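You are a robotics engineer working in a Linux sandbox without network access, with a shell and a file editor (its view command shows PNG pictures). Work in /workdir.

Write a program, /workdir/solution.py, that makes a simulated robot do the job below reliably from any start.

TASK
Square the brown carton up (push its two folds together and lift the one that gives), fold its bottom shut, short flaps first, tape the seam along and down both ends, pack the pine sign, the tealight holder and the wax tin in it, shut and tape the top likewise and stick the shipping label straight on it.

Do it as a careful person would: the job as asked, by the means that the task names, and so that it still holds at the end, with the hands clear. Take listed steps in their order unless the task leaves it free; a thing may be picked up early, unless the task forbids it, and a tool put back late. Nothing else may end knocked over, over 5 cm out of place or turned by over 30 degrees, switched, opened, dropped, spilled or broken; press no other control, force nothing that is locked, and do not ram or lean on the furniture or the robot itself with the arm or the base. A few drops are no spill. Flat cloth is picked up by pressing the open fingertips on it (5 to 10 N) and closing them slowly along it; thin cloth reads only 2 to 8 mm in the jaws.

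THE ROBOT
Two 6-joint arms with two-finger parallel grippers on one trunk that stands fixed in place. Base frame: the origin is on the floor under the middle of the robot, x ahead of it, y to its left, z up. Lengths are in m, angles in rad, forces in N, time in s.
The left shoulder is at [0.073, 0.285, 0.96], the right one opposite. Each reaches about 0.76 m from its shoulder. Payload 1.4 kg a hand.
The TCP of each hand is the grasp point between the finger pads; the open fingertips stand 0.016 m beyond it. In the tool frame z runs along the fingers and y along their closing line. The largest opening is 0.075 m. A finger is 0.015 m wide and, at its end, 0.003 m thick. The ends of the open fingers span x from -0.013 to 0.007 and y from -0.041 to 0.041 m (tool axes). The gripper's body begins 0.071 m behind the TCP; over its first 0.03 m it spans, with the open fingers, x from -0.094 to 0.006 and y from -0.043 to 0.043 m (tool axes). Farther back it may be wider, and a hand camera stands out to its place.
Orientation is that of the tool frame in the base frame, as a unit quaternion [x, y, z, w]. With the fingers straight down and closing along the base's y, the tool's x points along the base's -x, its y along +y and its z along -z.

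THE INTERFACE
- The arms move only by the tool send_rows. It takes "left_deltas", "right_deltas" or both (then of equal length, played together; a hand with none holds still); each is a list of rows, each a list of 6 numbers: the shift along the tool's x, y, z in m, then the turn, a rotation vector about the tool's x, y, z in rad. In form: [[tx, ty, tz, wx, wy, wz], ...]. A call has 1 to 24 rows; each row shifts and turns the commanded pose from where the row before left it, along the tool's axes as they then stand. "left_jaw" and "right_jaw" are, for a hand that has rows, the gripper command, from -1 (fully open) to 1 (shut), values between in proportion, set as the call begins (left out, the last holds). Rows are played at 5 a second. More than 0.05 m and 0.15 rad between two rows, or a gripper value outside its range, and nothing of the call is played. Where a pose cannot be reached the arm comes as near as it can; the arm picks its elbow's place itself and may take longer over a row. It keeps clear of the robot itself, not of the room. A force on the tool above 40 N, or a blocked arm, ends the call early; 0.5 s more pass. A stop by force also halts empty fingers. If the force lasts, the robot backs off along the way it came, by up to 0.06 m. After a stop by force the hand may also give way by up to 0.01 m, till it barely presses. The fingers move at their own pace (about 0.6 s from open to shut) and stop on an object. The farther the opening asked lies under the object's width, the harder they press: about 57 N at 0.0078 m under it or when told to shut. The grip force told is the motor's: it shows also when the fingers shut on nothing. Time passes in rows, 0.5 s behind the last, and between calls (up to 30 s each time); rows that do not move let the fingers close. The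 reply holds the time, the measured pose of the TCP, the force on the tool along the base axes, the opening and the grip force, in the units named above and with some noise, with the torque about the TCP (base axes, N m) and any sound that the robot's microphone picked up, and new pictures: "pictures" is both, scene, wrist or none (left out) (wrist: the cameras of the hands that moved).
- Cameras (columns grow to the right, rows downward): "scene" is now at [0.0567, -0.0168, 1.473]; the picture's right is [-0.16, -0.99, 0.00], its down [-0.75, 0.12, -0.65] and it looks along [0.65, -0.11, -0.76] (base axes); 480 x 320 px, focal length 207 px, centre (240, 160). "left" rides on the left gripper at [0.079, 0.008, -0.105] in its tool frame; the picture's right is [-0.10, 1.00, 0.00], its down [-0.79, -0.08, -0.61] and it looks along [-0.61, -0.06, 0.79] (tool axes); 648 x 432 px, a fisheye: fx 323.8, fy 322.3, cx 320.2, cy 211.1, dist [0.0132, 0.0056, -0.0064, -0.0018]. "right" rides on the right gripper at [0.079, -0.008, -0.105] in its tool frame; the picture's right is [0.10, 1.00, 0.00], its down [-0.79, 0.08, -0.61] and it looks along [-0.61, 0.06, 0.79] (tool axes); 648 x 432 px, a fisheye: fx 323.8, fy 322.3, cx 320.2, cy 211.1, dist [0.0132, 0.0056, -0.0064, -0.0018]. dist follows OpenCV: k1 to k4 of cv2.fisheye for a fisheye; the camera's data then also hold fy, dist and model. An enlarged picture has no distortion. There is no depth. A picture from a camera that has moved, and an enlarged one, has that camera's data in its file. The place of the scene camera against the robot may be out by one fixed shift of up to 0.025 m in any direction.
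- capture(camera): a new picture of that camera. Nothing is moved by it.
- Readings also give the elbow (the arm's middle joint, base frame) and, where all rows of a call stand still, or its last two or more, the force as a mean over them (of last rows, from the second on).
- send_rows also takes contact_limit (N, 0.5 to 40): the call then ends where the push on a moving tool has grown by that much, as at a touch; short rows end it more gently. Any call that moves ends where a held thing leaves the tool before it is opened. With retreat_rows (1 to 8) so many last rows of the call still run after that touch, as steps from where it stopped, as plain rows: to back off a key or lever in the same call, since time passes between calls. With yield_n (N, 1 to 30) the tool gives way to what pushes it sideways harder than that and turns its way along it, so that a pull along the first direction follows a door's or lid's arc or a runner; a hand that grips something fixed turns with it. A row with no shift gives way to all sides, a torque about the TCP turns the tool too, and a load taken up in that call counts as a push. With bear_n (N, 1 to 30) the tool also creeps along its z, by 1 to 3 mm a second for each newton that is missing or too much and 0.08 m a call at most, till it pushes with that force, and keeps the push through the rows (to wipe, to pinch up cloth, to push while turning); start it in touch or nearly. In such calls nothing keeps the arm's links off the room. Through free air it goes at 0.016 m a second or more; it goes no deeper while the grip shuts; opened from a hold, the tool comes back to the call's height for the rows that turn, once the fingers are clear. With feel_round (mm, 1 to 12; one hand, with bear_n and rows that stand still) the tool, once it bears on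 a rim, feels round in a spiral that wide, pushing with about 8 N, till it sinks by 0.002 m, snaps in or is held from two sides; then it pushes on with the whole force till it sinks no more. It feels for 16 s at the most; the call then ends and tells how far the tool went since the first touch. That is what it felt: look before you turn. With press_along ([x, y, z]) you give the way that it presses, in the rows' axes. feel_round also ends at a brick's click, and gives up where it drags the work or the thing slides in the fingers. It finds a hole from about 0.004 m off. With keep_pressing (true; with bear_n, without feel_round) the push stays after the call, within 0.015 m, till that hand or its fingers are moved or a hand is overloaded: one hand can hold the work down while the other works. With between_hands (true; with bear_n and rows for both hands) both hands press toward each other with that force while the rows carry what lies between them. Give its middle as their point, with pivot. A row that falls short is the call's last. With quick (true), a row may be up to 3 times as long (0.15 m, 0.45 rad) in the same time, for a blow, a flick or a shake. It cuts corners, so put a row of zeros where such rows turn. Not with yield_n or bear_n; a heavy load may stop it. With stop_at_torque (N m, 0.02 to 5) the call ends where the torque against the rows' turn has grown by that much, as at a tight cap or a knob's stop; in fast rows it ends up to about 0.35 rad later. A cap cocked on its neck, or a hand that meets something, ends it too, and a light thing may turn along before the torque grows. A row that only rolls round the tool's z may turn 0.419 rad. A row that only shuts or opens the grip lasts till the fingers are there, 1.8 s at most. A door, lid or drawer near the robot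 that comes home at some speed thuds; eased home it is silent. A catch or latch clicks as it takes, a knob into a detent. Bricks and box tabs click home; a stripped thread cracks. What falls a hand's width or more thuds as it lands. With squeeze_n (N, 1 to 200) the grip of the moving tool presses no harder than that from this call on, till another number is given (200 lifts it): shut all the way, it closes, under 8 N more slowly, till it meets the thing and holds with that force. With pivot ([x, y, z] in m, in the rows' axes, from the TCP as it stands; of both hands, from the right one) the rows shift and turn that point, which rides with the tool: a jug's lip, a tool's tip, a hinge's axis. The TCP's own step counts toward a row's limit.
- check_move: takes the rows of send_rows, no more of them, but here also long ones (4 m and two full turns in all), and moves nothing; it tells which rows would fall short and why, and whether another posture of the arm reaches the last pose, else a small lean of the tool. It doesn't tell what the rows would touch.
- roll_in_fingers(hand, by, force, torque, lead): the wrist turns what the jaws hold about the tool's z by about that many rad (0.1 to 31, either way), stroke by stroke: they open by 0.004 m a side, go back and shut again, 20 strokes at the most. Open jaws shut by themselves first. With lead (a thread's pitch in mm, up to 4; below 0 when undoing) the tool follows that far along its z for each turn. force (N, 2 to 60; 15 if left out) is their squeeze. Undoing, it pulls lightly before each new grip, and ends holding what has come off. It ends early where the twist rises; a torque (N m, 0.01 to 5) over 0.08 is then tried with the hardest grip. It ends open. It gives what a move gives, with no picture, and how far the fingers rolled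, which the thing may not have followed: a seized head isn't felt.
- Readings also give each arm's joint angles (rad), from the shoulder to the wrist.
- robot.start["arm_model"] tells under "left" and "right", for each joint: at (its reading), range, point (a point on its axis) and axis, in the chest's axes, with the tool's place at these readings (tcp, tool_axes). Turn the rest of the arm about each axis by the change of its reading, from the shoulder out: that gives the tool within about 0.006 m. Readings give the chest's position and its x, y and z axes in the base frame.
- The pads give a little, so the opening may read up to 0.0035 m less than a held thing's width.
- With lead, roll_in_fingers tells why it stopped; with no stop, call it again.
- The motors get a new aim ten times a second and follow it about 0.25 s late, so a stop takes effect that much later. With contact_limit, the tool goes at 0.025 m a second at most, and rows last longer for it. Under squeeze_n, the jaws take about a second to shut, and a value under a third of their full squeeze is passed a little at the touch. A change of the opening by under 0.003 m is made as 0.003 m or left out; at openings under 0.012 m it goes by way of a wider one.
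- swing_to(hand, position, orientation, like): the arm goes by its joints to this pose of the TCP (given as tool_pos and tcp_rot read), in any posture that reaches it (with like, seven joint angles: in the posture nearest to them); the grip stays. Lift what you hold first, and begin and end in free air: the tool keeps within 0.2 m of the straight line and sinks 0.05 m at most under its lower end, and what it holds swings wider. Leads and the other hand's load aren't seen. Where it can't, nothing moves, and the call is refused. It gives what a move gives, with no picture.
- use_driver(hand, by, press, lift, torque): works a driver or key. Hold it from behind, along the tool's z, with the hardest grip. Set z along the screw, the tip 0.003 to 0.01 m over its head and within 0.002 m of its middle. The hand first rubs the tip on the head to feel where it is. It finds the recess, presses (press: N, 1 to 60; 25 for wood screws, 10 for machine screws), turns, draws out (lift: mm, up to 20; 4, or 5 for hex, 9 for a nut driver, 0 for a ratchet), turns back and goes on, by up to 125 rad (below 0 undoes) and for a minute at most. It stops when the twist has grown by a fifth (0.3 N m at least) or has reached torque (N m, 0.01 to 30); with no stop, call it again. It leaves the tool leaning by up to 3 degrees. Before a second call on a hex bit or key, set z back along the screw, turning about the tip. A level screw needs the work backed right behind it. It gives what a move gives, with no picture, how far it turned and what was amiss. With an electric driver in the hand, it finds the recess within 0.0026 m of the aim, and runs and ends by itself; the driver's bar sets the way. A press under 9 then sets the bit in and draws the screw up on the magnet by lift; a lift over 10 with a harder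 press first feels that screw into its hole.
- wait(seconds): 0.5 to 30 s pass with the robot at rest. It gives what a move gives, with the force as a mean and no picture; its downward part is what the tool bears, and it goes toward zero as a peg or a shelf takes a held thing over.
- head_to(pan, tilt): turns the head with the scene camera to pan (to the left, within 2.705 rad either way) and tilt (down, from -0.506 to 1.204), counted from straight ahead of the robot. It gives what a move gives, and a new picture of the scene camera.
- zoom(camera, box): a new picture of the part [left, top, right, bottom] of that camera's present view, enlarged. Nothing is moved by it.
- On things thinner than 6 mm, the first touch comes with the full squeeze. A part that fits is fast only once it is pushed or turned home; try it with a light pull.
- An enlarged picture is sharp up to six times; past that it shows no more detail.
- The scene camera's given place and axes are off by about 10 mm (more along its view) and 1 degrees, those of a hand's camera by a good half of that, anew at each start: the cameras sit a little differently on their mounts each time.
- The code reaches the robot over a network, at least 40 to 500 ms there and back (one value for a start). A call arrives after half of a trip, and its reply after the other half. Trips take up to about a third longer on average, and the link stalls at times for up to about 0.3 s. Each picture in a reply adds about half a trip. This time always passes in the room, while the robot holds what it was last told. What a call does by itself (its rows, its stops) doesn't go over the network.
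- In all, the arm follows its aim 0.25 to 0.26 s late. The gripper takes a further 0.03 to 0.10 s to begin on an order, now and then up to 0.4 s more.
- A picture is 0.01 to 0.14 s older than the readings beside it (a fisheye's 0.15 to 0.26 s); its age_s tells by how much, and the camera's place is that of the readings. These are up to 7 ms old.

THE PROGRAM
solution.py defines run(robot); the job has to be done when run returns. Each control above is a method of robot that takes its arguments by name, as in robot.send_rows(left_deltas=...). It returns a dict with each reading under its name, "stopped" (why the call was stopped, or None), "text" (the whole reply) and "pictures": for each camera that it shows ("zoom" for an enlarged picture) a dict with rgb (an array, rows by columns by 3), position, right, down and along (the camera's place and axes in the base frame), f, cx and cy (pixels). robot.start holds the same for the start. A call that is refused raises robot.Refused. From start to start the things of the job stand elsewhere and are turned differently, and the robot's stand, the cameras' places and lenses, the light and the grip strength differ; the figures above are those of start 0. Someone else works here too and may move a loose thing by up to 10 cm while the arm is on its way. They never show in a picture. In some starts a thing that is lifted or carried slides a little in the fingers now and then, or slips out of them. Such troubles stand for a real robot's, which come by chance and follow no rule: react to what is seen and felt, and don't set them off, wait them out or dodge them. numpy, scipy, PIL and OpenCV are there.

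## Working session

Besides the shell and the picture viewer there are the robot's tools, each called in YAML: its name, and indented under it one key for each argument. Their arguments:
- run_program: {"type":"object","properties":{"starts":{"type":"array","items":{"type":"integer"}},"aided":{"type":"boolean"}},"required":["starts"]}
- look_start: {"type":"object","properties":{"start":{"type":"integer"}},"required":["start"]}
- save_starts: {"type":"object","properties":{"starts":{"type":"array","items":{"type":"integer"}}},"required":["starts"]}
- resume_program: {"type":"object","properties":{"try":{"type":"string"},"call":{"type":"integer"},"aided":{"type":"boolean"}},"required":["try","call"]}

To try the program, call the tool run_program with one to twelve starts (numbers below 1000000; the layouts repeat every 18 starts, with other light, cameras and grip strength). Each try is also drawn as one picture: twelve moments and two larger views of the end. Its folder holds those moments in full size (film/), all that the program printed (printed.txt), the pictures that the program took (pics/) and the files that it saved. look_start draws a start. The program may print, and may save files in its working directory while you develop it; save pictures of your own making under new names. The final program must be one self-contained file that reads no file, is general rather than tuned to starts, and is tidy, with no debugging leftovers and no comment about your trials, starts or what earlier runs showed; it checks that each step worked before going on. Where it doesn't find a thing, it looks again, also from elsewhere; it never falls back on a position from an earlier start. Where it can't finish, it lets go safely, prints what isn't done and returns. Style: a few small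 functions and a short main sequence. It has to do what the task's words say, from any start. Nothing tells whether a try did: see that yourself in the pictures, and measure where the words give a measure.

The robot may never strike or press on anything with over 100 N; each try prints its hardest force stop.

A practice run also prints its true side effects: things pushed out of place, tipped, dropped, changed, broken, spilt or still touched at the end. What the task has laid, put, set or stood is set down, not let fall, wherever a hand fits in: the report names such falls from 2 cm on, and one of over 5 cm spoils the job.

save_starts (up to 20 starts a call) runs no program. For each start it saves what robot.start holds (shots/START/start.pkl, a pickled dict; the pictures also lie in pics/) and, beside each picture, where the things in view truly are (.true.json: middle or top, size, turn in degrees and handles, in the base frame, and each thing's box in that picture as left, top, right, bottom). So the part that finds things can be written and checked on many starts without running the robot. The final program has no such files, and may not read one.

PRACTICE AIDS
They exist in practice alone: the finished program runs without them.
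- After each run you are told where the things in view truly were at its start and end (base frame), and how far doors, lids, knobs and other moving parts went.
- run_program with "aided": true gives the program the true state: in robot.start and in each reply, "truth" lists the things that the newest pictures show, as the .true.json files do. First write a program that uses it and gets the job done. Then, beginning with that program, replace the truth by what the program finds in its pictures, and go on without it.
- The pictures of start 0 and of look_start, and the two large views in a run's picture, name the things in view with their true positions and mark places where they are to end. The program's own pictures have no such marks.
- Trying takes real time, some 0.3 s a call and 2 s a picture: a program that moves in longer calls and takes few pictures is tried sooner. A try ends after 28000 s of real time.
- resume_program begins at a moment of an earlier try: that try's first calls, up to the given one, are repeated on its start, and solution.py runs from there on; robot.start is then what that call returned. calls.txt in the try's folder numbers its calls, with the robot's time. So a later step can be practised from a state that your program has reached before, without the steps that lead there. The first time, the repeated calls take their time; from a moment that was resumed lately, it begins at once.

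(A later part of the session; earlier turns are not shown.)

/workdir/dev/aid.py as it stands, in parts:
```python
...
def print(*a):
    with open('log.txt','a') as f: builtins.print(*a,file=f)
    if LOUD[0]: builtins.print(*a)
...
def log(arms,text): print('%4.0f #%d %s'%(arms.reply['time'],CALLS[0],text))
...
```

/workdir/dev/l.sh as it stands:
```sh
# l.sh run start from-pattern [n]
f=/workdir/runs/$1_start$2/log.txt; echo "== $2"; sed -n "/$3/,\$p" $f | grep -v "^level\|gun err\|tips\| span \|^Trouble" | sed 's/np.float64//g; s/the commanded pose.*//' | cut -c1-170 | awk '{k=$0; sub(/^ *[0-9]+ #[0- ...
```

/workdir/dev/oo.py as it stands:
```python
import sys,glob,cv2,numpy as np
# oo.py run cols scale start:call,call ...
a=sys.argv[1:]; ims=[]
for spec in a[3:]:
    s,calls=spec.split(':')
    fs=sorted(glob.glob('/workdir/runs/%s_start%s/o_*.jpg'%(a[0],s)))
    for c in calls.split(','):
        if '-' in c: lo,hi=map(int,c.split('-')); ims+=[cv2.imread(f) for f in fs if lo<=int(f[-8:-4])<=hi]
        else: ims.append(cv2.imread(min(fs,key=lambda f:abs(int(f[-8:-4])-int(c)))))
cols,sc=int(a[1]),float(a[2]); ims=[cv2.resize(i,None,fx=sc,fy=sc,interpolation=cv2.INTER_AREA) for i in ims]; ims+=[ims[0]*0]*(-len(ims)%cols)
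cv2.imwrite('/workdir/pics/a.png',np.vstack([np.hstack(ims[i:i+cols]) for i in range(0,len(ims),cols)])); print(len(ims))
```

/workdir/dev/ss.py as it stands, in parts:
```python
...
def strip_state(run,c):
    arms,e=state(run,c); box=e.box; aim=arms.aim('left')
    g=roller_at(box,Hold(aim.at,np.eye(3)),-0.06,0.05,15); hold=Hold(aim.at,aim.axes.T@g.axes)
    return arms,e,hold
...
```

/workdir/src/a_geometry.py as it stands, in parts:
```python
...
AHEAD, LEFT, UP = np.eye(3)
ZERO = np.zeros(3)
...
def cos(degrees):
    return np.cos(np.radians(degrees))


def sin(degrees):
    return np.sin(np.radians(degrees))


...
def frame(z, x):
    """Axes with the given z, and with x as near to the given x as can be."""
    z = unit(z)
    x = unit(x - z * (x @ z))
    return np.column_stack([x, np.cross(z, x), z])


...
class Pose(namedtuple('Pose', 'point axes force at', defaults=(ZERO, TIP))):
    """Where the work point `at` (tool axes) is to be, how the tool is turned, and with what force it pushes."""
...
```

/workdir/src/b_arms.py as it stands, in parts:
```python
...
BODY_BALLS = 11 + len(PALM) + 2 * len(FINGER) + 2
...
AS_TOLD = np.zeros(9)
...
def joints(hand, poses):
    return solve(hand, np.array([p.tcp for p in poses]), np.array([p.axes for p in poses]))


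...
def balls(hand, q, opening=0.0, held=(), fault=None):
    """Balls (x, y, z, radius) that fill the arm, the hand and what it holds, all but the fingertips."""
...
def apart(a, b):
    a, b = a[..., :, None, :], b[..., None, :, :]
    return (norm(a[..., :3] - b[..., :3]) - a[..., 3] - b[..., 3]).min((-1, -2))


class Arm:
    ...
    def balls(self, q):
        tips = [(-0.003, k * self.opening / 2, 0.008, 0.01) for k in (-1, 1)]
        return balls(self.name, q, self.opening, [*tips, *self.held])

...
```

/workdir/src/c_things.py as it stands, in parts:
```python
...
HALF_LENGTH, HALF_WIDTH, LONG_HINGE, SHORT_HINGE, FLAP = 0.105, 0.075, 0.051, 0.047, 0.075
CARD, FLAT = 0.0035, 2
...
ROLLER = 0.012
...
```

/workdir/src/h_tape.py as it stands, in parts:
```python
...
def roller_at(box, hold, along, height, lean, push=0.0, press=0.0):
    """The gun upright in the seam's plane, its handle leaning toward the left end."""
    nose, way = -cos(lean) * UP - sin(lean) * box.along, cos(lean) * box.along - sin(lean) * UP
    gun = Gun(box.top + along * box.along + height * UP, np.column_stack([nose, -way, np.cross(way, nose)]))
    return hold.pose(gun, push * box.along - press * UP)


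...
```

```bash
cd /workdir && cat src/f_turn.py && cat dev/m3.py && cat dev/ss.py dev/st.py && cat dev/aid.py
```

```text
# ---------------------------------------------------------------- moving and tipping the carton


def leaning(hand, box, tilt, toward, spin=0):
    """Fingers at the hand's end of the carton: tilted from level toward ahead (0) or down (90), and spun about their length."""
    inward, lean = -SIDE[hand] * box.along, cos(toward) * box.across - sin(toward) * UP
    return frame(cos(tilt) * inward + sin(tilt) * lean, lean) @ yawed(spin)


def touching(point, normal, axes, force=0.0):
    """The leading edge of the fingertips on a surface, pressing on it."""
    return Pose(point, axes, -force * normal, np.array([np.interp(normal @ axes[:, 0], [-0.1, 0.1], [0.005, -0.011]), 0, 0.015]))


def on_end(hand, box, point, style, out=0.0, force=0.0):
    """The open jaws astride the end wall's edge: one finger's pad on that wall, across from a point in the carton's middle plane.
    The pad grips only if the fingers lean by 40 degrees or more."""
    outward, pad = SIDE[hand] * box.along, np.array([-0.003, -0.0375 * sin(style[2]), 0.016])
    return Pose(point + (HALF_LENGTH + CARD + out) * outward, leaning(hand, box, *style), -force * outward, pad)


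def shift(arms, eyes, foot, yaw):
    """Take the carton between the hands and bring it to a place: a lying one by its lower folds, else by its end walls."""
    def hand_at(hand, box, style, out=0.0, force=0.0, lift=0.0):
        if lying:
            return at_fold(hand, box, style, out, (0.003 if hand == 'left' else 0.02) + out / 2, force)
        return on_end(hand, box, box.middle + (lift + 0.022) * UP, style, out, force)

    def hands(box, *how):
        return {hand: hand_at(hand, box, styles[hand], *how) for hand in SIDE}

    def room(hand, style):
        return min(0.012, arms.room(['carton'], opening, **{hand: [hand_at(hand, b, style, out) for b in (box, goal) for out in (0, 0.05)]}))

    box, goal = eyes.box, eyes.box._replace(foot=foot, yaw=yaw)
    lying = box.turns in (LYING, LYING_TAPED)
    opening, squeeze, choices = (0, 5, ((10, 0, -12, -24), (45, 38))) if lying else (0.075, 5.5, ((44, 50), (70, 85, 58), (90, -90)))
    styles = {hand: best(lambda *style: room(hand, style), *choices) for hand in SIDE}  # DEV print(styles, [round(float(room(h, styles[h])), 3) for h in SIDE])
    box = approach(arms, eyes.carton_place, lambda box: hands(box, 0.04), opening=opening)
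    arms.move(step=0.01, rest=1, **hands(box, 0.012))
    for hand in SIDE:
        arms.trim(hand, box.across, UP)
    arms.move(step=0.007, rest=1, **in_step(hands(box, -0.003), hands(box, 0, squeeze)))
    way = [box._replace(foot=box.foot + k * (foot - box.foot), yaw=box.yaw + k * (yaw - box.yaw)) for k in (0, 0.33, 0.67, 1)]
    arms.move(step=0.012, rest=1, **in_step(*(hands(b, 0, squeeze, 0.012) for b in way)))
    for hand in SIDE:
        arms.trim(hand, goal.across)
    arms.move(step=0.006, rest=1, **hands(goal, 0, squeeze, -0.002))
    arms.move(step=0.012, **in_step(hands(goal), hands(goal, 0.02), hands(goal, 0.05, 0, 0.015)))
    eyes.foresee(foot=foot, yaw=yaw)


def slide(arms, eyes, foot, yaw):
    """Bring the carton to a place, unless it is there."""
    for _ in range(4):
        box = eyes.carton()
        if norm(box.foot - foot) < 0.025 and abs(box.yaw - yaw) < 6:
            return
        shift(arms, eyes, foot, yaw)
    raise Trouble('the carton does not stay where it is brought')


def on_upper_flap(box, site, style, angle, lift=0.0):
    """The left hand on the lying carton's upper flap, as the carton rises by angle on its far edge and comes to the site."""
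    aside, tilt = style
    k, beyond = np.interp(angle, [25, 72], [0, 1]), LONG_HINGE + (CARD if box.taped else FLAP)
    axes = yawed((1 - k) * box.yaw)
    pivot = (1 - k) * (box.foot + beyond * box.across) + k * (site - (HALF_WIDTH + CARD) * AHEAD)
    edge = pivot + axes @ turn(LEFT, angle) @ [-LONG_HINGE - FLAP - beyond, aside, 2 * HALF_WIDTH + 1.5 * CARD] + lift * UP
    inward, along, normal = (axes @ turn(LEFT, np.interp(angle, [0, 25, 72, 90], [38, 38, 90, 95]))).T
    fingers = sin(tilt) * inward - cos(tilt) * along
    return Pose(edge + 0.028 * inward, frame(fingers, np.cross(normal, fingers)))


def rising_style(arms, box, site):
    """The best way to stand the carton up from where it lies, and the room that it leaves."""
    def room(style):
        way = [on_upper_flap(box, site, style, angle, 0.01) for angle in (0, 25, 50, 72, 90)]
        return min(0.02, arms.room(['carton'], 0.05, left=[way[0].back(0.07).moved(0.01 * UP), *way]))

    style = max(((0.035, 40), (0.05, 40), (0.025, 30)), key=room)
    return style, room(style)


def lying_site(arms, eyes, box):
    """The nearest place where the lying carton leaves the left hand room at its open end."""
    def at(x, y, yaw):
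        return box._replace(foot=on_table([x, y]), yaw=yaw)

    def merit(*place):
        black, red, leaflet = board_gaps(arms, at(*place))
        room = min(0.012, black + 0.005, red, leaflet + 0.004, room_at_fold(arms, 'right', at(*place)),
                   rising_style(arms, at(*place), eyes.site)[1] - 0.008)
        return room - 0.02 * norm(at(*place).foot - box.foot) - 0.00005 * abs(place[2] - box.yaw)

    return at(*best(merit, eyes.site[0] + np.arange(-0.02, 0.07, 0.02), eyes.site[1] + np.arange(-0.12, 0.01, 0.03), (0, -10, -20)))


def stand_up(arms, eyes):
    """Hook the lying carton's upper flap, pinch it as the carton rises on its far edge, and stand it on that end."""
    def pinch(box, *how):
        return on_upper_flap(box, eyes.site, style, *how)

    arms.park('right')
    style = rising_style(arms, eyes.carton(), eyes.site)[0]  # DEV print(rising_style(arms, eyes.box, eyes.site))
    box = approach(arms, eyes.carton_place, lambda box: dict(left=pinch(box, 0, 0.02).back(0.07)), opening=0.075)
    arms.move(step=0.012, left=[pinch(box, 0, 0.02), pinch(box, 0, 0.007)])
    arms.grip(left=0.026)
    arms.move(step=0.012, left=[pinch(box, angle) for angle in (8, 16, 22)])
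    arms.move(rest=3, opening=0, left=pinch(box, 25))
    expect(0.0005 < arms.gap('left') < 0.008, 'the flap is not between the fingers')
    stood = Carton(eyes.site, 0, box.turns + 1)
    eyes.or_else = [box, stood]
    arms.move(step=0.015, rest=1, left=[pinch(box, *how) for how in ((35, 0.01), (47, 0.02), (60, 0.02), (72, 0.025))])
    arms.trim('left')
    arms.move(step=0.008, rest=1, left=[pinch(box, *how) for how in ((78, 0.018), (85, 0.01), (90, 0))])
    arms.grip(left=0.04)
    arms.move(step=0.02, left=[pinch(box, 90, lift) for lift in (0.02, 0.07)])
    eyes.foresee(**stood._asdict())


def tipping(hand, box, foot, style, angle, lift=0.0, out=0.0, force=0.0):
    """A hand near the upper corner of the carton's end wall, as the carton rolls by angle and comes to lie at foot."""
    angle = max(angle, box.tilt)
    k = np.interp(angle, [max(box.tilt, 25), 90], [0, 1])
    middle = box._replace(foot=box.foot + k * (foot - box.foot), turns=BOTTOM_UP + angle / 90).middle
    point = middle + box.axes @ turn(LEFT, angle) @ [-0.046, 0, 0.026] + lift * UP
    return on_end(hand, box, point, np.add(style, [0, min(angle, 78), 0]), out, force)


def tipping_styles(arms, box, foot):
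    """The best way for each hand to lay the carton down, and the room that they leave."""
    def room(hand, style):
        way = [tipping(hand, box, foot, style, *how) for how in ((0, 0.02, 0.04), (0, 0), (40, 0.02), (65, 0.02), (90, 0), (90, 0.02, 0.04))]
        return min(0.012, arms.room(['carton'], 0.075, **{hand: way}))

    styles = {hand: best(lambda *style: room(hand, style), (45, 42), (35, 45, 25, 55), (90, -90)) for hand in SIDE}
    return styles, min(room(*item) for item in styles.items())


def lay_down(arms, eyes):
    """Bring the taped carton to where the hands have room, take it by its ends and roll it onto its far side."""
    def standing_at(x):
        return eyes.box._replace(foot=on_table([x, foot[1]]), yaw=0)

    def merit(x):
        return min(tipping_styles(arms, standing_at(x), foot)[1], board_gaps(arms, standing_at(x))[2] - 0.01) - 0.02 * x

    def hands(box, *how):
        return {hand: tipping(hand, box, foot, styles[hand], *how) for hand in SIDE}

    foot = lying_site(arms, eyes, eyes.box._replace(turns=LYING_TAPED, yaw=0)).foot
    if eyes.box.turns == BOTTOM_UP:
        slide(arms, eyes, standing_at(*best(merit, eyes.site[0] + np.arange(0, 0.07, 0.015))).foot, 0)
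    styles = tipping_styles(arms, eyes.box, foot)[0]  # DEV print(tipping_styles(arms, eyes.box, foot))
    box = approach(arms, eyes.carton_place, lambda box: hands(box, 0, 0.02, 0.045), opening=0.075)
    arms.move(step=0.01, rest=1, **hands(box, 0, 0, 0.012))
    for hand in SIDE:
        arms.trim(hand, box.across, UP)
    arms.move(step=0.006, rest=2, **in_step(hands(box, 0, 0, -0.004), hands(box, 0, 0, 0, 11)))
    eyes.or_else = [box._replace(turns=BOTTOM_UP), box._replace(turns=BOTTOM_UP + 0.5), box._replace(foot=foot, turns=LYING_TAPED)]
    for stages in (((10, 0.008), (25, 0.02), (42, 0.024), (60, 0.024)), ((75, 0.02), (86, 0.015))):
        arms.move(step=0.012, **in_step(*(hands(box, angle, lift, 0, 12) for angle, lift in stages)))
        expect(arms.span() > 0.197, 'the carton has slipped from between the hands')
    arms.move(step=0.005, rest=1, **hands(box, 90, -0.002, 0, 6))
    arms.move(step=0.012, **in_step(hands(box, 90, 0, 0.008), hands(box, 90, 0.025, 0.05)))
    eyes.foresee(foot=foot, turns=LYING_TAPED)


def turn_to(arms, eyes, turns):
    for _ in range(8):
        box = eyes.carton()
        if box.turns == turns:
            return
        if box.turns == LYING and abs(box.skew - 90) > 12:
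            square_up(arms, eyes)
        elif BOTTOM_UP <= box.turns < LYING_TAPED:
            lay_down(arms, eyes)
        else:
            place = lying_site(arms, eyes, box)
            if rising_style(arms, box, eyes.site)[1] < min(0.008, rising_style(arms, place, eyes.site)[1] - 0.008):
                shift(arms, eyes, place.foot, place.yaw)
            else:
                stand_up(arms, eyes)
    raise Trouble('the carton does not turn over')


def choose_site(arms, box):
    """Where the carton is to stand: in easy reach, clear of the leaflet, and with room for the right hand."""
    def merit(x, y):
        black, red, leaflet = np.min([board_gaps(arms, Carton(on_table([x, y]), yaw, UPRIGHT)) for yaw in (0, taping_yaw((x, y)))], 0)
        return min(black, 0.02) + 2 * min(leaflet, 0.03) + 0.1 * min(red, 0.15) - 0.2 * abs(y - 0.03) - 0.1 * abs(x - 0.38)

    nearest = max(0.32, box.corners()[:, 0].min() + 0.085)
    return on_table(best(merit, nearest + np.arange(0, 0.07, 0.01), np.arange(-0.08, 0.12, 0.01)))


TRACE={'tack'}; SHOW='zoom'; SPLIT=1; FORCES=True; LOUD=[1]; CROP=np.s_[40:340,30:480]
def main(arms,eyes):
    restore('200_start134')
    box=eyes.box; aim=arms.aim('left')
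    g=roller_at(box,Hold(aim.at,np.eye(3)),0.03,0.05,25); hold=MORE['hold']=Hold(aim.at,aim.axes.T@g.axes)
    print(tack(arms,box,hold))
    arms.withdraw('right'); eyes.carton()
exec(open('/workdir/dev/st.py').read())
import re,os
def strip_state(run,c):
    arms,e=state(run,c); box=e.box; aim=arms.aim('left')
    g=roller_at(box,Hold(aim.at,np.eye(3)),-0.06,0.05,15); hold=Hold(aim.at,aim.axes.T@g.axes)
    return arms,e,hold
if __name__=='__main__':
  rows=[]
  for run in sorted(glob.glob('runs/200_start*')+glob.glob('runs/194_start*')+glob.glob('runs/188_start*')):
    L=open(run+'/log.txt').read()
    for m in re.finditer(r'#(\d+) > run_strip\n((?:.*\n){0,24})',L):
        c=int(m[1]); arms,e,hold=strip_state(run[5:],c); box=e.box; end=HALF_LENGTH+CARD+ROLLER
        t=re.search(r'STRIP (\w+)|T seal[^:]*: (.*)',m[2]); res=(t[1] or t[2][-60:]) if t else '?'
        if 'other arm' in m[2][:300]: res='OTHER ARM'
        poses=[roller_at(box,hold,*p) for p in ((-end-0.025,0.05,15),(-end-0.025,-0.052,12),(-end,-0.05,6),(-end,0.004,8))]
        q=joints('left',poses)[0]; R=arms.body('right'); Lb=arms.arm['left'].balls(q)
        Rn=balls('right',arms.angles('right'),0,fault=AS_TOLD); Ln=balls('left',q,0.02,fault=AS_TOLD)
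        rows.append((round(1000*apart(Lb[:,BODY_BALLS:],R).min()),run[5:],c,box.turns,box.foot[:2].round(3),round(box.yaw),'gun',np.round(1000*apart(Lb[:,BODY_BALLS:],R)),'arm',np.round(1000*apart(Ln,Rn)),res[:40]))
  for r in sorted(rows,key=lambda r:r[0])[:36]: print(*r[1:])
  print(len(rows)); print([r[1:3] for r in rows if r[-1]!='True'])
exec(open('/workdir/dev/off.py').read())
import types
def state(run,call):
    st=pickle.load(open(f'/workdir/runs/{run}/s_{call}.pkl','rb')); s0=pickle.load(open('/workdir/shots/0/start.pkl','rb'))
    arms=Arms(types.SimpleNamespace(start=dict(s0))); e=Eyes(None,arms); FAULTS.update(st['faults']); e.__dict__.update(st['e']); e.box=Carton(*e.box); e.lying_gun=Gun(*e.lying_gun)
    arms.things.update({k:Block(*t) for k,t in st['things'].items()}); e.gun_places={k:Gun(*v) for k,v in st['more'].items()}
    for i,h in enumerate(SIDE):
        a=arms.arm[h]; a.__dict__.update(st['arm'][h]); a.aim=Pose(*a.aim); tcp,R,_=chain(h,st['q'][6*i:6*i+6],AS_TOLD); arms.reply[h+'_tool_pos']=tcp; arms.reply[h+'_tcp_rot']=Rot.from_matrix(R).as_quat()
    return arms,e
def why(arms,hand,poses,ignore=('carton',),opening=0):
    q,m=joints(hand,poses); b=balls(hand,q,opening,arms.arm[hand].held); lim=np.minimum(q-LOW,HIGH-q).min(0); n=balls(hand,q,opening,fault=AS_TOLD)
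    out={'J%d'%(lim.argmin()+1):lim.min()/6,'reach':m.min()/6+1e-6,'table':(b[...,2]-TABLE-b[...,3]).min(),'plate':(PLATE.gap(b[...,:3])-b[...,3]).min(),'nplate':(PLATE.gap(n[...,:3])-n[...,3]).min(),'self':apart(b[...,:2,:],b[...,11:,:]).min()}
    out.update({n:(t.gap(b[...,:3])-b[...,3]).min() for n,t in arms.things.items() if n not in ignore}); k=min(out,key=out.get); return '%s %.0f'%(k[:6],1000*out[k])
def to_faces(box,b):
    F=box.faces(); d=b[...,None,:3]-F[:,0]; u=np.clip((d*F[:,1]).sum(-1)/(F[:,1]**2).sum(-1),0,1); v=np.clip((d*F[:,2]).sum(-1)/(F[:,2]**2).sum(-1),0,1)
    return norm(d-u[...,None]*F[:,1]-v[...,None]*F[:,2])-b[...,None,3]
# ======== development only: truth-backed eyes, logging ========
import pickle, os
np.set_printoptions(precision=3, suppress=True, linewidth=160)
def carton_fit(th):
    def model(x):
        K=Rot.from_rotvec(x[3:6]).as_matrix(); H,L,W=K.T; a=x[6]; d=-np.cos(a)*L+np.sin(a)*W; n=np.sin(a)*L+np.cos(a)*W; o=x[:3]
        side={'front':(o-0.075*d-0.00175*W,L,0.051),'back':(o+0.075*d+0.00175*W,-L,0.051),'left':(o+0.105*L+0.00175*n,d,0.047),'right':(o-0.105*L-0.00175*n,-d,0.047)}
        r=[]
        for k,(p,ax,h) in side.items():
            t=th.get('brown carton %s wall'%k)
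            if t: r+=[*(p-t['centre']),*(0.1*(H+t['axis'])),0.1*(a-np.radians(180-t['now'] if k=='back' else t['now']))]
            for e,sg in (('bottom',1),('top',-1)):
                t=th.get('brown carton %s %s flap'%(k,e))
                if t: r+=[*(p-sg*h*H-t['pivot']),*(0.1*(sg*ax-t['axis']))]
        return r+[1e-5*(a-np.pi/2)]*7
    top=None
    for b in (0,1.57,-1.57,3.0):
        s=least_squares(model,[0.4,0,0.82,0,b,0,1.4])
        if top is None or s.cost<top.cost: top=s
        if top.cost<2e-5: break
    x=top.x
    return x[:3],Rot.from_rotvec(x[3:6]).as_matrix(),np.degrees(x[6])
def true_carton(th,old):
    o,K,a=carton_fit(th); yaw=yaw_of(K[:,1])-90; H=yawed(yaw).T@K[:,0]
    pitch=np.degrees(np.arctan2(-H[2],H[0])); turns=int(round(pitch/90))%4
    foot=on_table(o+(0.075*cos(a)*K[:,1] if turns==0 else 0))
    names={1:('front bottom','back bottom','left bottom','right bottom'),3:('back top','front top','left top','right top')}.get(turns)
    flaps=tuple(th.get('brown carton %s flap'%n,{'now':old.flaps[i]})['now'] for i,n in enumerate(names)) if names else (0,0,0,0)
    box=Carton(foot,yaw,turns,a,flaps)
    return box,(wrap(pitch,90),np.degrees(np.arcsin(K[2,1])),o[2]-box.middle[2])
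def true_gun(t,G0):
    c=np.array(t['centre']); d=np.array(t['handles'][0])-c
    def f(w):
        G=Rot.from_rotvec(w).as_matrix()@G0; n=G[:,0]
        return [*((G@[-0.0935,-0.017,0]-d)/0.0005),(np.degrees(np.arccos(np.clip(G[2,2],-1,1)))-t['tilt'])/0.3,*(0.02*w),wrap(yaw_of(n)-t['yaw'])/0.5]
    G=yawed(t['yaw']) if t['tilt']<3 else Rot.from_rotvec(least_squares(f,np.zeros(3)).x).as_matrix()@G0
    return Gun(c+G@[0.1415,-0.0505,0],G)
def true_block(t):
    lo,hi=t['foot_top_z']; return Block(np.array([*t['centre'][:2],(lo+hi)/2]),yawed(t['yaw']),np.array([*t['size'][:2],hi-lo])/2)
LAST={}
def overlay(v,name,*shapes):
    im=(v.picture['rgb']*(0.65+0.35*v.open)[...,None]).astype(np.uint8)
    for s in shapes:
        for u in v.project(Sketch(s,v.eye,0.005).points): cv2.circle(im,tuple(int(k) for k in np.round(u)),0,(0,255,255),-1)
    cv2.putText(im,'%d %s'%(CALLS[0],name),(4,14),0,0.5,(255,255,0),1); cv2.imwrite('o_%04d.jpg'%CALLS[0],im[...,::-1])
def show_box(b): return '%d (%.3f %.3f) y%.0f a%.0f%s'%(b.turns,*b.foot[:2],b.yaw,b.skew,np.round(b.flaps).astype(int) if b.turns%2 else '')
class DevEyes(Eyes):
    said=None
    def look(s,*a,**k):
        s.view=v=Eyes.look(s,*a,**k); import sys; pic=dict(v.picture); pic['rgb']=cv2.imencode('.png',pic['rgb'])[1]
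        with open('data.pkl','ab') as f:
            pickle.dump(dict(tag=sys._getframe(1).f_code.co_name,call=CALLS[0],pic=pic,truth=LAST.get('truth'),mount=s.mount.copy(),box=s.box and tuple(s.box),hidden=s.hidden(k.get('with_load',True)),
                whole=None if s.whole.picture is getattr(s,'kept',None) else s.whole.picture,pose={h:s.arms.reading(h) for h in SIDE},things={k:tuple(t) for k,t in s.things.items()}),f)
        s.kept=s.whole.picture; return v
    def th(s): return {t['name']:t for t in LAST.get('truth') or []}
    def shows_carton(s,view,box,plainly):
        ok=Eyes.shows_carton(s,view,box,plainly); q=view.quality(solid(box.faces()),'card'); overlay(view,show_box(box)+' q%.2f %.2f %.2f'%q,solid(box.faces())); text='BOX '+show_box(box); th=s.th()
        if sum('wall' in n or 'flap' in n for n in th)>=4:
            t,off=true_carton(th,box); e=1000*(box.foot-t.foot)[:2]
            if t.turns!=box.turns or np.abs(e).max()>6 or abs(t.yaw-box.yaw)>2.5 or abs(t.skew-box.skew)>2.5 or np.abs(np.subtract(t.flaps,box.flaps)).max()>6: text+=' TRUE '+show_box(t)
            if max(abs(off[0]),abs(off[1]))>2.5: text+=' OFF %.0f %.0f'%off[:2]
        else: text+=' ?'
        if not ok or q[1]<0.13: text+=' Q %.2f %.2f %.2f'%q
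        if not ok or s.said is None or s.said.turns!=box.turns or norm(s.said.foot-box.foot)>0.004 or np.abs(carton_numbers(s.said)-carton_numbers(box)).max()>2.5 or 'TRUE' in text: log(s.arms,text)
        s.said=box; return ok
    def gun(s):
        try: g=Eyes.gun(s)
        except Trouble: overlay(s.view,'no gun'); raise
        overlay(s.view,'gun q%.2f %.2f %.2f'%s.view.quality(gun_shape(g),'red'),gun_shape(g)); t=s.th().get('red tape gun')
        if t and norm(g.roller-true_gun(t,g.axes).roller)>0.007: log(s.arms,'gun err %s tilt %s'%(np.round(1000*(g.roller-true_gun(t,g.axes).roller)),t['tilt']))
        return g
    def held_gun(s,guess):
        try: g=Eyes.held_gun(s,guess)
        except Trouble: overlay(s.view,'no held gun',gun_shape(guess)); raise
        overlay(s.view,'held q%.2f %.2f %.2f'%s.view.quality(gun_shape(g),'red'),gun_shape(g)); t=s.th().get('red tape gun')
        log(s.arms,'held gun off %s %s true %s'%(np.round(1000*(g.roller-guess.roller)),np.degrees(Rot.from_matrix(g.axes@guess.axes.T).as_rotvec()).round(),np.round(1000*(true_gun(t,g.axes).roller-guess.roller)) if t else '?'))
        return g
import builtins
LOUD=[False]
def print(*a):
    with open('log.txt','a') as f: builtins.print(*a,file=f)
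    if LOUD[0]: builtins.print(*a)
def say(*a):
    print(*a)
    if not LOUD[0]: builtins.print(*a)
def troubled(arms,eyes,title,trouble):
    import traceback; tb=traceback.extract_tb(trouble.__traceback__)
    say('#%d T %s: %s'%(CALLS[0],'>'.join(f.name for f in tb[1:] if f.name not in ('g','expect','move','traced_move','call')),str(trouble)[:110])); save()
    if eyes.whole is not None: overlay(eyes.look(eyes.box.middle+0.04*UP,0.27),'trouble')
def steps(arms,eyes,last=99):
    while STEP[0]<min(last+1,len(STEPS)):
        log(arms,'STEP %d %s'%(STEP[0],STEPS[STEP[0]][0])); save()
        if not attempt(arms,eyes,*STEPS[STEP[0]]): say('FAILED step',STEP[0],'#%d'%CALLS[0]); return
        STEP[0]+=1
    save(); say('DONE to step',STEP[0]-1,'#%d'%CALLS[0])
def log(arms,text): print('%4.0f #%d %s'%(arms.reply['time'],CALLS[0],text))
CALLS=[0]
class Counted:
    def __init__(s,r): s._r=r; s.start=r.start; s.Refused=r.Refused
    def __getattr__(s,n):
        def call(**k):
            CALLS[0]+=1; r=getattr(s._r,n)(**k); LAST['truth']=r.get('truth')
            extra=[l for l in r.get('text','').split('\n') if l and not l.startswith(('time','left','right','chest','head','stops so far','stopped in','picture','zoom','truth'))]
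            extra+=[l.replace('out of reach, approached as far as the arm can:','') for l in r.get('text','').split('\n') if 'out of reach' in l]
            if extra and n=='send_rows': print('     #%d'%CALLS[0],' | '.join(extra)[:150])
            return r
        return call
def traced(name):
    f=globals()[name]
    def g(arms,*a,**k):
        log(arms,'> '+name); save(); return f(arms,*a,**k)
    g.__name__=name; globals()[name]=g
for n in 'lay_out push_folds press_over shift stand_up lay_down ease_short_flaps fold_short_flaps shut_long_flaps crease_long_flap tow pick_gun tack run_strip pick_good draw_near stow_good peel_label lay_label rub_label let_go'.split(): traced(n)
CROP=np.s_[80:293,160:480]; ONLY=None; TRACE=set(); SHOW='wrist'; FORCES=False; SPLIT=0; LOCAL=False
def fmt(v): return '('+' '.join('%d'%round(k) for k in v)+')'
_move=Arms.move
def move(s,*a,**k):
    import sys; fr=sys._getframe(1); name=fr.f_code.co_name
    n=min([len(k[h]) if isinstance(k[h],list) else 1 for h in SIDE if h in k])
    if name in TRACE and SPLIT and n>SPLIT:
        for i in range(0,n,SPLIT): traced_move(s,name,*a,**{**k,'rest':k.get('rest',0) if i+SPLIT>=n else 0,**{h:k[h][i:i+SPLIT] for h in SIDE if h in k}})
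    else: traced_move(s,name,*a,**k)
def traced_move(s,name,*a,**k):
    _move(s,*a,**k)
    if name in TRACE:
        hands=[h for h in SIDE if h in k]; text=' '.join('%s%s%s'%(h[0].upper(),fmt(1000*s.lag(h)),'F'+fmt(s.reply[h+'_force']) if FORCES else '') for h in hands); th={}
        for h in ([h for h in hands if ONLY in (None,h)] if SHOW=='wrist' else [SHOW] if SHOW in ('zoom','left','right') else []):
            if h=='zoom': v=EYE[0].look(np.mean([s.aim(h).point for h in hands],0),0.16); im=v.picture['rgb'].copy()
            else: r=s.robot.capture(camera=h); im=cv2.resize(r['pictures'][h]['rgb'][CROP],(480,320),interpolation=cv2.INTER_CUBIC); im=(255*(im/255)**0.7).astype(np.uint8)
            th.update({t['name']:t for t in LAST['truth'] or []})
            cv2.putText(im,'%d %s %s'%(CALLS[0],name,h),(4,14),0,0.5,(255,255,0),1); cv2.imwrite('o_%04d.jpg'%CALLS[0],im[...,::-1])
        if sum('wall' in n or 'flap' in n for n in th)>=2:
            t,off=true_carton(th,EYE[0].box); text+=' T '+show_box(t)+(' OFF %.0f %.0f %.3f'%off if max(abs(off[0]),abs(off[1]),500*abs(off[2]))>2.5 else '')
            if LOCAL:
                o,K,_=carton_fit(th); text+=' in '+' '.join(fmt(1000*K.T@(s.where(h)-o))+fmt(100*K.T@s.reading(h)[1][:,2]) for h in hands)
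            elif t.turns==0: text+=''.join(' %s%.0f'%(''.join(w[0] for w in n.split()[2:4]),v['now']) for n,v in th.items() if 'flap' in n and abs(v['now'])>1)
        if 'red tape gun' in th and len(s.arm['left'].held):
            b=EYE[0].box; g0=MORE.get('hold',WORK_HOLD).gun(*s.reading('left')); g=true_gun(th['red tape gun'],g0.axes)
            text+=' G%s rot%s apart %.0f'%(fmt(1000*(g.roller-b.top)@b.axes),fmt(np.degrees(Rot.from_matrix(g.axes@g0.axes.T).as_rotvec())@b.axes),1000*apart(s.body('left'),s.body('right')))
        log(s,' .%s %s'%(name[:5],text))
Arms.move=move; EYE=[]
_play=Arms.play
def play(s,aims,jaws):
    import sys; n=_play(s,aims,jaws)
    for h in aims[0]:
        p,R=s.arm[h].command; tcp,A,_=chain(h,s.angles(h),AS_TOLD)
        if norm(p-tcp)>0.032 or norm(s.reply[h+'_force'])>15+norm(s.aim(h).force):
            with open('defl.txt','a') as f: builtins.print(CALLS[0],sys._getframe(4).f_code.co_name,h,'%.0f %.2f %.1f %.1f'%(1000*norm(p-tcp),Rot.from_matrix(R.T@A).magnitude(),norm(s.aim(h).force),norm(s.reply[h+'_force'])),(solve(h,p,R,AS_TOLD)[0]-s.angles(h)).round(2),file=f)
    return n
Arms.play=play
_route=Arms.route
def route(s,hand,goal,other,ignore):
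    q=_route(s,hand,goal,other,ignore); b=s.arm[hand].balls(q); g=np.minimum(s.clearance(b,ignore),apart(b,other))
    if g.min()<min(0.012,g[0]-0.004,g[-1]-0.004): print('     #%d ROUTE'%CALLS[0],hand,np.round(1000*g[::2]).astype(int))
    return q
Arms.route=route
_row=Arm.row
def row(s,aim):
    q,m=joints(s.name,[aim])
    if m[0]<-0.03 and CALLS[0]!=getattr(s,'warned',None): s.warned=CALLS[0]; print('     #%d REACH'%CALLS[0],s.name,aim.point,q[0].round(1),m.round(2))
    return _row(s,aim)
Arm.row=row

STEP=[0]
def save(name=None):
    e=EYE[0]; a=e.arms
    if e.whole is None: return
    st=dict(e={k:(tuple(v) if isinstance(v,tuple) else v) for k,v in e.__dict__.items() if k in('mount','box','site','table_edge','lying_gun','label_side')},whole=e.whole.picture,
        things={k:tuple(t) for k,t in a.things.items()},arm={h:{k:(tuple(v) if k in ('aim','origin') and v is not None else v) for k,v in a.arm[h].__dict__.items()} for h in SIDE},calls=CALLS[0],time=a.reply['time'],at=np.r_[a.reading('left')[0],a.reading('right')[0]],
        more={k:tuple(v) for k,v in e.gun_places.items()},step=STEP[0],faults=dict(FAULTS),q=np.r_[a.angles('left'),a.angles('right')])
    pickle.dump(st,open('s_%d.pkl'%CALLS[0],'wb'))
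    if name: log(a,'saved '+name)
MORE={}
def restore(run):
    import glob; p=np.r_[EYE[0].arms.angles('left'),EYE[0].arms.angles('right')]
    st=min((pickle.load(open(f,'rb')) for f in glob.glob('/workdir/runs/%s/s_*.pkl'%(run if '_' in run else run+'_*'))),key=lambda st:0.01*abs(st.get('time',0)-EYE[0].arms.reply['time'])+0.3*norm(st['q']-p)); FAULTS.update(st['faults']); e=EYE[0]; a=e.arms; e.__dict__.update(st['e']); e.box=Carton(*e.box); e.lying_gun=Gun(*e.lying_gun); e.whole=View(st['whole'],e.mount)
    a.things.update({k:Block(*t) for k,t in st['things'].items()}); CALLS[0]=st['calls']; e.gun_places={k:Gun(*v) for k,v in st['more'].items()}; STEP[0]=st.get('step',0)
    if abs(st['time']-a.reply['time'])>0.6: print('RESTORE MISMATCH',st['time'],a.reply['time'])
    for h in SIDE: a.arm[h].__dict__.update(st['arm'][h]); a.arm[h].aim=Pose(*a.arm[h].aim); a.arm[h].origin=a.arm[h].origin and Pose(*a.arm[h].origin)
def run(robot):
    import traceback
    robot=Counted(robot); arms=Arms(robot)
    EYE.append(EYES(robot,arms))
    try: main(arms,EYE[0])
    except Trouble as e: say('#%d TROUBLE %s'%(CALLS[0],e))
    except Exception: say(traceback.format_exc()[-700:])
    robot.head_to(pan=2.5,tilt=-0.4)
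EYES=DevEyes

def peek(arms,hand,eye,target,name='peek'):
    """wrist camera at eye looking at target"""
    c=np.array([0.079,0,-0.105]); v=unit(np.array([-0.61,0,0.79])); C=frame(v,np.array([0.79,0,0.61])); best_=None
    for spin in range(0,360,20):
        R=frame(target-eye,UP+0.01*AHEAD)@yawed(spin)@C.T; p=Pose(eye,R,ZERO,c); r=arms.room(opening=0,**{hand:[p]})
        if best_ is None or r>best_[0]: best_=r,p
    if best_[0]<0: print('peek no room',best_[0]); return
    arms.travel(opening=0,**{hand:best_[1]}); im=arms.robot.capture(camera=hand)['pictures'][hand]['rgb']; im=cv2.resize(im[56:376,84:564],(480,320)); im=(255*(im/255)**0.7).astype(np.uint8)
    cv2.putText(im,'%d %s %s'%(CALLS[0],name,hand),(4,14),0,0.5,(255,255,0),1); cv2.imwrite('o_%04d.jpg'%CALLS[0],im[...,::-1])
def ends(arms,eyes):
    b=eyes.box
    for h in SIDE: peek(arms,h,b.top+SIDE[h]*0.27*b.along+0.12*UP-0.05*b.across,b.top+SIDE[h]*0.105*b.along-0.03*UP)
    arms.park()
```

```bash
cd /workdir && ls runs/203_start134 | head -40; cat runs/203_start134/log.txt | cut -c1-200; python3 dev/oo.py 203 3 1.0 134:283-320
```

```text
calls.txt
data.pkl
defl.txt
film
film.png
log.txt
o_0285.jpg
o_0287.jpg
o_0289.jpg
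o_0291.jpg
o_0293.jpg
o_0295.jpg
o_0297.jpg
o_0299.jpg
pics
printed.txt
s_283.pkl
solution.py
 601 #283 > tack
 604 #285  .tack L(-5 -1 -6)F(6 1 2) T 1 (0.377 0.022) y-32 a91[91 90 95 98] G(-2 -3 30) rot(0 0 1) apart 8
 606 #287  .tack L(-17 6 -25)F(6 3 4) T 1 (0.377 0.022) y-32 a91[91 91 95 98] G(7 -1 29) rot(1 1 -1) apart 8
     #288 heard: rip
 608 #289  .tack L(-12 -4 -4)F(3 4 5) T 1 (0.377 0.022) y-32 a91[91 91 95 98] G(-4 4 11) rot(0 1 -1) apart 7
     #290 heard: rip
 612 #291  .tack L(9 11 -3)F(-6 -2 0) T 1 (0.376 0.022) y-32 a91[91 91 95 98] G(-11 49 11) rot(-1 0 -1) apart 58
 614 #293  .tack L(5 9 -2)F(-7 0 -8) T 1 (0.376 0.022) y-32 a91[91 91 95 98] G(-11 57 11) rot(0 1 -1) apart 60
 616 #295  .tack L(1 8 -5)F(-5 -1 -9) T 1 (0.376 0.022) y-32 a91[91 91 95 98] G(-13 59 79) rot(0 2 -1) apart 83
     #296 heard: snap
 619 #297  .tack L(-1 6 -3)F(-6 0 -11) T 1 (0.376 0.022) y-32 a91[91 91 95 98] G(-13 76 118) rot(0 2 -1) apart 116
True
 622 #299 BOX 1 (0.377 0.031) y-32 a91[87 91 90 90] TRUE 1 (0.376 0.022) y-32 a91[91 90 95 98]
9
```

View /workdir/pics/a.png

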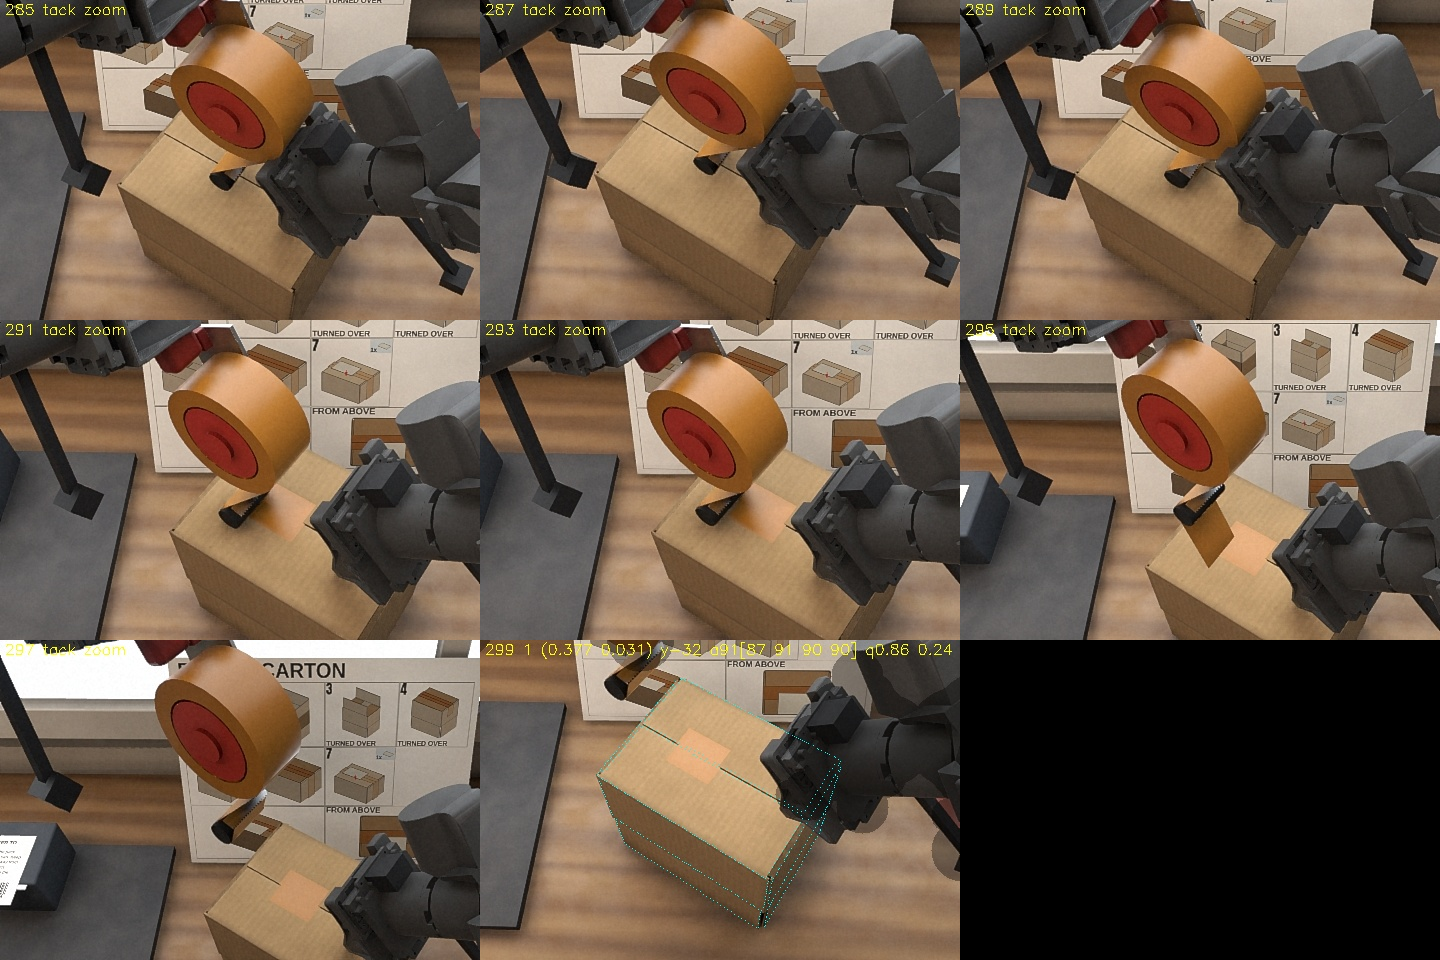

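```bash
cd /workdir && cat > /tmp/t1.py <<'EOF'
__name__='x'
exec(open('/workdir/dev/ss.py').read())
end=HALF_LENGTH+CARD+ROLLER
def steady2(box,along,bearing,pitch,across=0.055):
    axes = frame(box.axes @ [-cos(pitch) * sin(bearing), cos(pitch) * cos(bearing), -sin(pitch)], UP)
    return Pose(box.top + along * box.along + across * box.across, axes, ZERO, np.array([-0.011, 0, 0.015]))
cases=[]
for run in ('200_start133','194_start115','200_start115','200_start134','200_start130','200_start128'):
    L=open('runs/'+run+'/log.txt').read()
    for m in list(re.finditer(r'#(\d+) > run_strip\n((?:.*\n){0,4})',L))[:3]: cases.append((run,int(m[1]),'other arm' in m[2]))
for run,c,bad in cases:
    arms,e,hold=strip_state(run,c); box=e.box
    print(run,c,bad,box.foot[:2].round(3),round(box.yaw))
    for first in ((-end-0.025,0.05,15),(-end-0.025,0.04,25)):
      poses=[roller_at(box,hold,*p) for p in (first,(-end-0.025,-0.052,12),(-end,-0.05,6),(-end,0.004,8))]
      q=joints('left',poses)[0]; Lb=arms.arm['left'].balls(q); Ln=balls('left',q,0.02,fault=AS_TOLD); out=[]
      for how in ((-0.04,40,35),(-0.04,50,35),(-0.04,30,35),(-0.04,40,28),(-0.04,50,28)):
        qr,m=joints('right',[steady2(box,*how)]); Rn=balls('right',qr[0],0,fault=AS_TOLD); R=arms.arm['right'].balls(qr[0])
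        out.append('%s g%.0f m%.2f'%(np.round(1000*apart(Ln,Rn)).astype(int),1000*apart(Lb[:,BODY_BALLS:],R).min(),m[0]))
      print('   ',*out)
EOF
python3 /tmp/t1.py
```

```text
200_start133 286 False [ 0.413 -0.045] -33
    [75 67 67 73] g39 m0.59 [71 68 66 72] g21 m0.36 [78 59 59 71] g24 m0.30 [79 74 75 78] g39 m0.48 [76 69 67 76] g14 m0.28
    [105  67  67  73] g40 m0.59 [103  68  66  72] g44 m0.36 [98 59 59 71] g25 m0.30 [113  74  75  78] g43 m0.48 [109  69  67  76] g37 m0.28
200_start133 331 False [ 0.417 -0.041] -34
    [78 69 69 77] g37 m0.55 [75 73 71 76] g29 m0.40 [82 60 60 74] g22 m0.24 [83 76 76 81] g40 m0.47 [80 74 72 80] g21 m0.34
    [106  69  69  77] g37 m0.55 [107  73  71  76] g52 m0.40 [99 60 60 74] g22 m0.24 [116  76  76  81] g40 m0.47 [112  74  72  80] g44 m0.34
200_start133 576 True [ 0.421 -0.04 ] -28
    [67 68 68 66] g39 m0.60 [64 63 62 57] g26 m0.41 [66 60 60 68] g24 m0.41 [73 75 76 67] g42 m0.49 [67 62 61 61] g14 m0.30
    [99 68 68 66] g39 m0.60 [95 63 62 57] g46 m0.41 [100  60  60  68] g24 m0.41 [105  75  76  67] g42 m0.49 [101  62  61  61] g34 m0.30
194_start115 277 False [ 0.408 -0.041] -29
    [69 67 67 67] g33 m0.59 [66 58 55 64] g11 m0.28 [72 59 59 65] g21 m0.37 [73 71 68 72] g34 m0.48 [70 59 58 68] g4 m0.19
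    [101  67  67  67] g40 m0.59 [97 58 55 64] g34 m0.28 [98 59 59 65] g25 m0.37 [108  71  68  72] g43 m0.48 [104  59  58  68] g27 m0.19
194_start115 521 True [ 0.418 -0.041] -27
    [65 68 68 61] g38 m0.61 [61 58 57 53] g23 m0.38 [64 60 60 67] g23 m0.44 [70 72 70 62] g41 m0.49 [64 58 56 57] g10 m0.26
    [97 68 68 61] g38 m0.61 [92 58 57 53] g42 m0.38 [98 60 60 67] g23 m0.44 [103  72  70  62] g41 m0.49 [98 58 56 57] g30 m0.26
194_start115 560 True [ 0.418 -0.041] -27
    [64 66 66 62] g39 m0.61 [60 58 57 53] g20 m0.38 [63 58 58 66] g25 m0.44 [69 72 71 63] g40 m0.49 [63 57 56 57] g7 m0.26
    [96 66 66 62] g39 m0.61 [91 58 57 53] g39 m0.38 [97 58 58 66] g25 m0.44 [102  72  71  63] g42 m0.49 [97 57 56 57] g27 m0.26
200_start115 308 False [ 0.406 -0.038] -31
    [75 67 67 73] g38 m0.59 [71 67 65 72] g23 m0.36 [78 58 58 70] g23 m0.30 [79 73 74 78] g38 m0.48 [75 68 66 75] g15 m0.29
    [104  67  67  73] g38 m0.59 [103  67  65  72] g46 m0.36 [98 58 58 70] g23 m0.30 [113  73  74  78] g40 m0.48 [108  68  66  75] g38 m0.29
200_start115 632 False [ 0.407 -0.03 ] -31
    [77 67 67 82] g41 m0.58 [74 76 76 72] g40 m0.59 [74 59 59 75] g26 m0.27 [82 74 75 81] g44 m0.47 [75 78 75 73] g32 m0.50
    [105  67  67  82] g41 m0.58 [106  76  76  72] g56 m0.59 [98 59 59 75] g26 m0.27 [113  74  75  81] g44 m0.47 [110  78  75  73] g55 m0.50
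200_start134 295 False [0.378 0.03 ] -32
    [93 54 54 78] g49 m0.29 [89 62 62 84] g64 m0.60 [97 46 46 71] g34 m-0.01 [98 60 61 87] g53 m0.28 [95 70 71 92] g67 m0.50
    [90 54 54 78] g49 m0.29 [95 62 62 84] g64 m0.60 [85 46 46 71] g34 m-0.01 [104  60  61  87] g53 m0.28 [109  70  71  92] g69 m0.50
200_start134 362 False [0.381 0.033] -34
    [96 55 55 78] g41 m0.23 [93 63 62 85] g56 m0.54 [101  47  47  71] g26 m-0.06 [103  61  61  87] g43 m0.21 [100  71  71  95] g60 m0.50
    [90 55 55 78] g41 m0.23 [95 63 62 85] g56 m0.54 [85 47 47 71] g26 m-0.06 [103  61  61  87] g43 m0.21 [109  71  71  95] g60 m0.50
200_start128 275 False [ 0.387 -0.028] -38
    [94 58 58 80] g39 m0.38 [92 65 65 86] g54 m0.59 [96 50 50 74] g24 m0.07 [98 66 67 91] g41 m0.40 [96 75 76 99] g53 m0.50
    [94 58 58 80] g39 m0.38 [98 65 65 86] g54 m0.59 [90 50 50 74] g24 m0.07 [109  66  67  91] g41 m0.40 [114  75  76  99] g57 m0.50
200_start128 519 False [ 0.396 -0.027] -33
    [82 57 57 80] g39 m0.53 [81 65 65 81] g51 m0.61 [79 49 50 74] g24 m0.22 [89 65 66 91] g41 m0.48 [83 74 75 82] g43 m0.52
    [94 57 57 80] g39 m0.53 [98 65 65 81] g53 m0.61 [89 49 50 74] g24 m0.22 [108  65  66  91] g41 m0.48 [113  74  75  82] g57 m0.52
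```

```bash
cd /workdir && cat > /tmp/t2.py <<'EOF'
import glob,re
for run in sorted(glob.glob('runs/200_start*')+glob.glob('runs/194_start*')+glob.glob('runs/188_start*')):
    L=open(run+'/log.txt').read()
    for m in re.finditer(r'#(\d+) > run_strip\n((?:.*\n){0,30})',L):
        c=int(m[1]); ev=[(int(a)-c,b) for a,b in re.findall(r'#(\d+) heard: (.*)',m[2])]
        if any('snap' in b and a<12 for a,b in ev): print(run,c,ev, re.findall(r'STRIP \w+',m[2]))
EOF
python3 /tmp/t2.py; grep -n "" dev/l.sh dev/oo.py | head -30
```

```text
runs/194_start122 511 [(3, 'rip, snap, rip'), (4, 'snap, rip'), (5, 'rip'), (8, 'rip'), (9, 'rip'), (10, 'rip'), (11, 'rip, rip'), (18, 'rip'), (19, 'rip, snap, rip'), (20, 'snap, rip, snap')] ['STRIP True']
runs/200_start127 534 [(3, 'rip'), (4, 'snap, rip'), (5, 'rip'), (8, 'rip'), (9, 'rip'), (10, 'rip'), (11, 'rip, rip'), (18, 'rip'), (19, 'rip, snap, rip'), (20, 'rip, snap')] ['STRIP True']
runs/200_start133 286 [(3, 'rip'), (11, 'snap'), (48, 'rip'), (49, 'rip'), (50, 'rip'), (53, 'rip'), (54, 'rip'), (55, 'rip'), (56, 'rip'), (62, 'rip'), (64, 'rip'), (65, 'rip'), (66, 'snap')] ['STRIP True']
runs/200_start134 295 [(3, 'rip'), (4, 'rip'), (5, 'rip'), (10, 'snap'), (18, 'rip'), (19, 'rip'), (20, 'snap'), (70, 'rip'), (71, 'rip'), (72, 'rip'), (77, 'snap'), (83, 'rip'), (85, 'rip'), (86, 'rip'), (87, 'snap')] ['STRIP False']
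dev/l.sh:1:# l.sh run start from-pattern [n]
dev/l.sh:2:f=/workdir/runs/$1_start$2/log.txt; echo "== $2"; sed -n "/$3/,\$p" $f | grep -v "^level\|gun err\|tips\| span \|^Trouble" | sed 's/np.float64//g; s/the commanded pose.*//' | cut -c1-170 | awk '{k=$0; sub(/^ *[0-9]+ #[0-9]+ /,"",k); if(k!=p) print; p=k}' | head -${4:-40}
dev/oo.py:1:import sys,glob,cv2,numpy as np
dev/oo.py:2:# oo.py run cols scale start:call,call ...
dev/oo.py:3:a=sys.argv[1:]; ims=[]
dev/oo.py:4:for spec in a[3:]:
dev/oo.py:5:    s,calls=spec.split(':')
dev/oo.py:6:    fs=sorted(glob.glob('/workdir/runs/%s_start%s/o_*.jpg'%(a[0],s)))
dev/oo.py:7:    for c in calls.split(','):
dev/oo.py:8:        if '-' in c: lo,hi=map(int,c.split('-')); ims+=[cv2.imread(f) for f in fs if lo<=int(f[-8:-4])<=hi]
dev/oo.py:9:        else: ims.append(cv2.imread(min(fs,key=lambda f:abs(int(f[-8:-4])-int(c)))))
dev/oo.py:10:cols,sc=int(a[1]),float(a[2]); ims=[cv2.resize(i,None,fx=sc,fy=sc,interpolation=cv2.INTER_AREA) for i in ims]; ims+=[ims[0]*0]*(-len(ims)%cols)
dev/oo.py:11:cv2.imwrite('/workdir/pics/a.png',np.vstack([np.hstack(ims[i:i+cols]) for i in range(0,len(ims),cols)])); print(len(ims))
```

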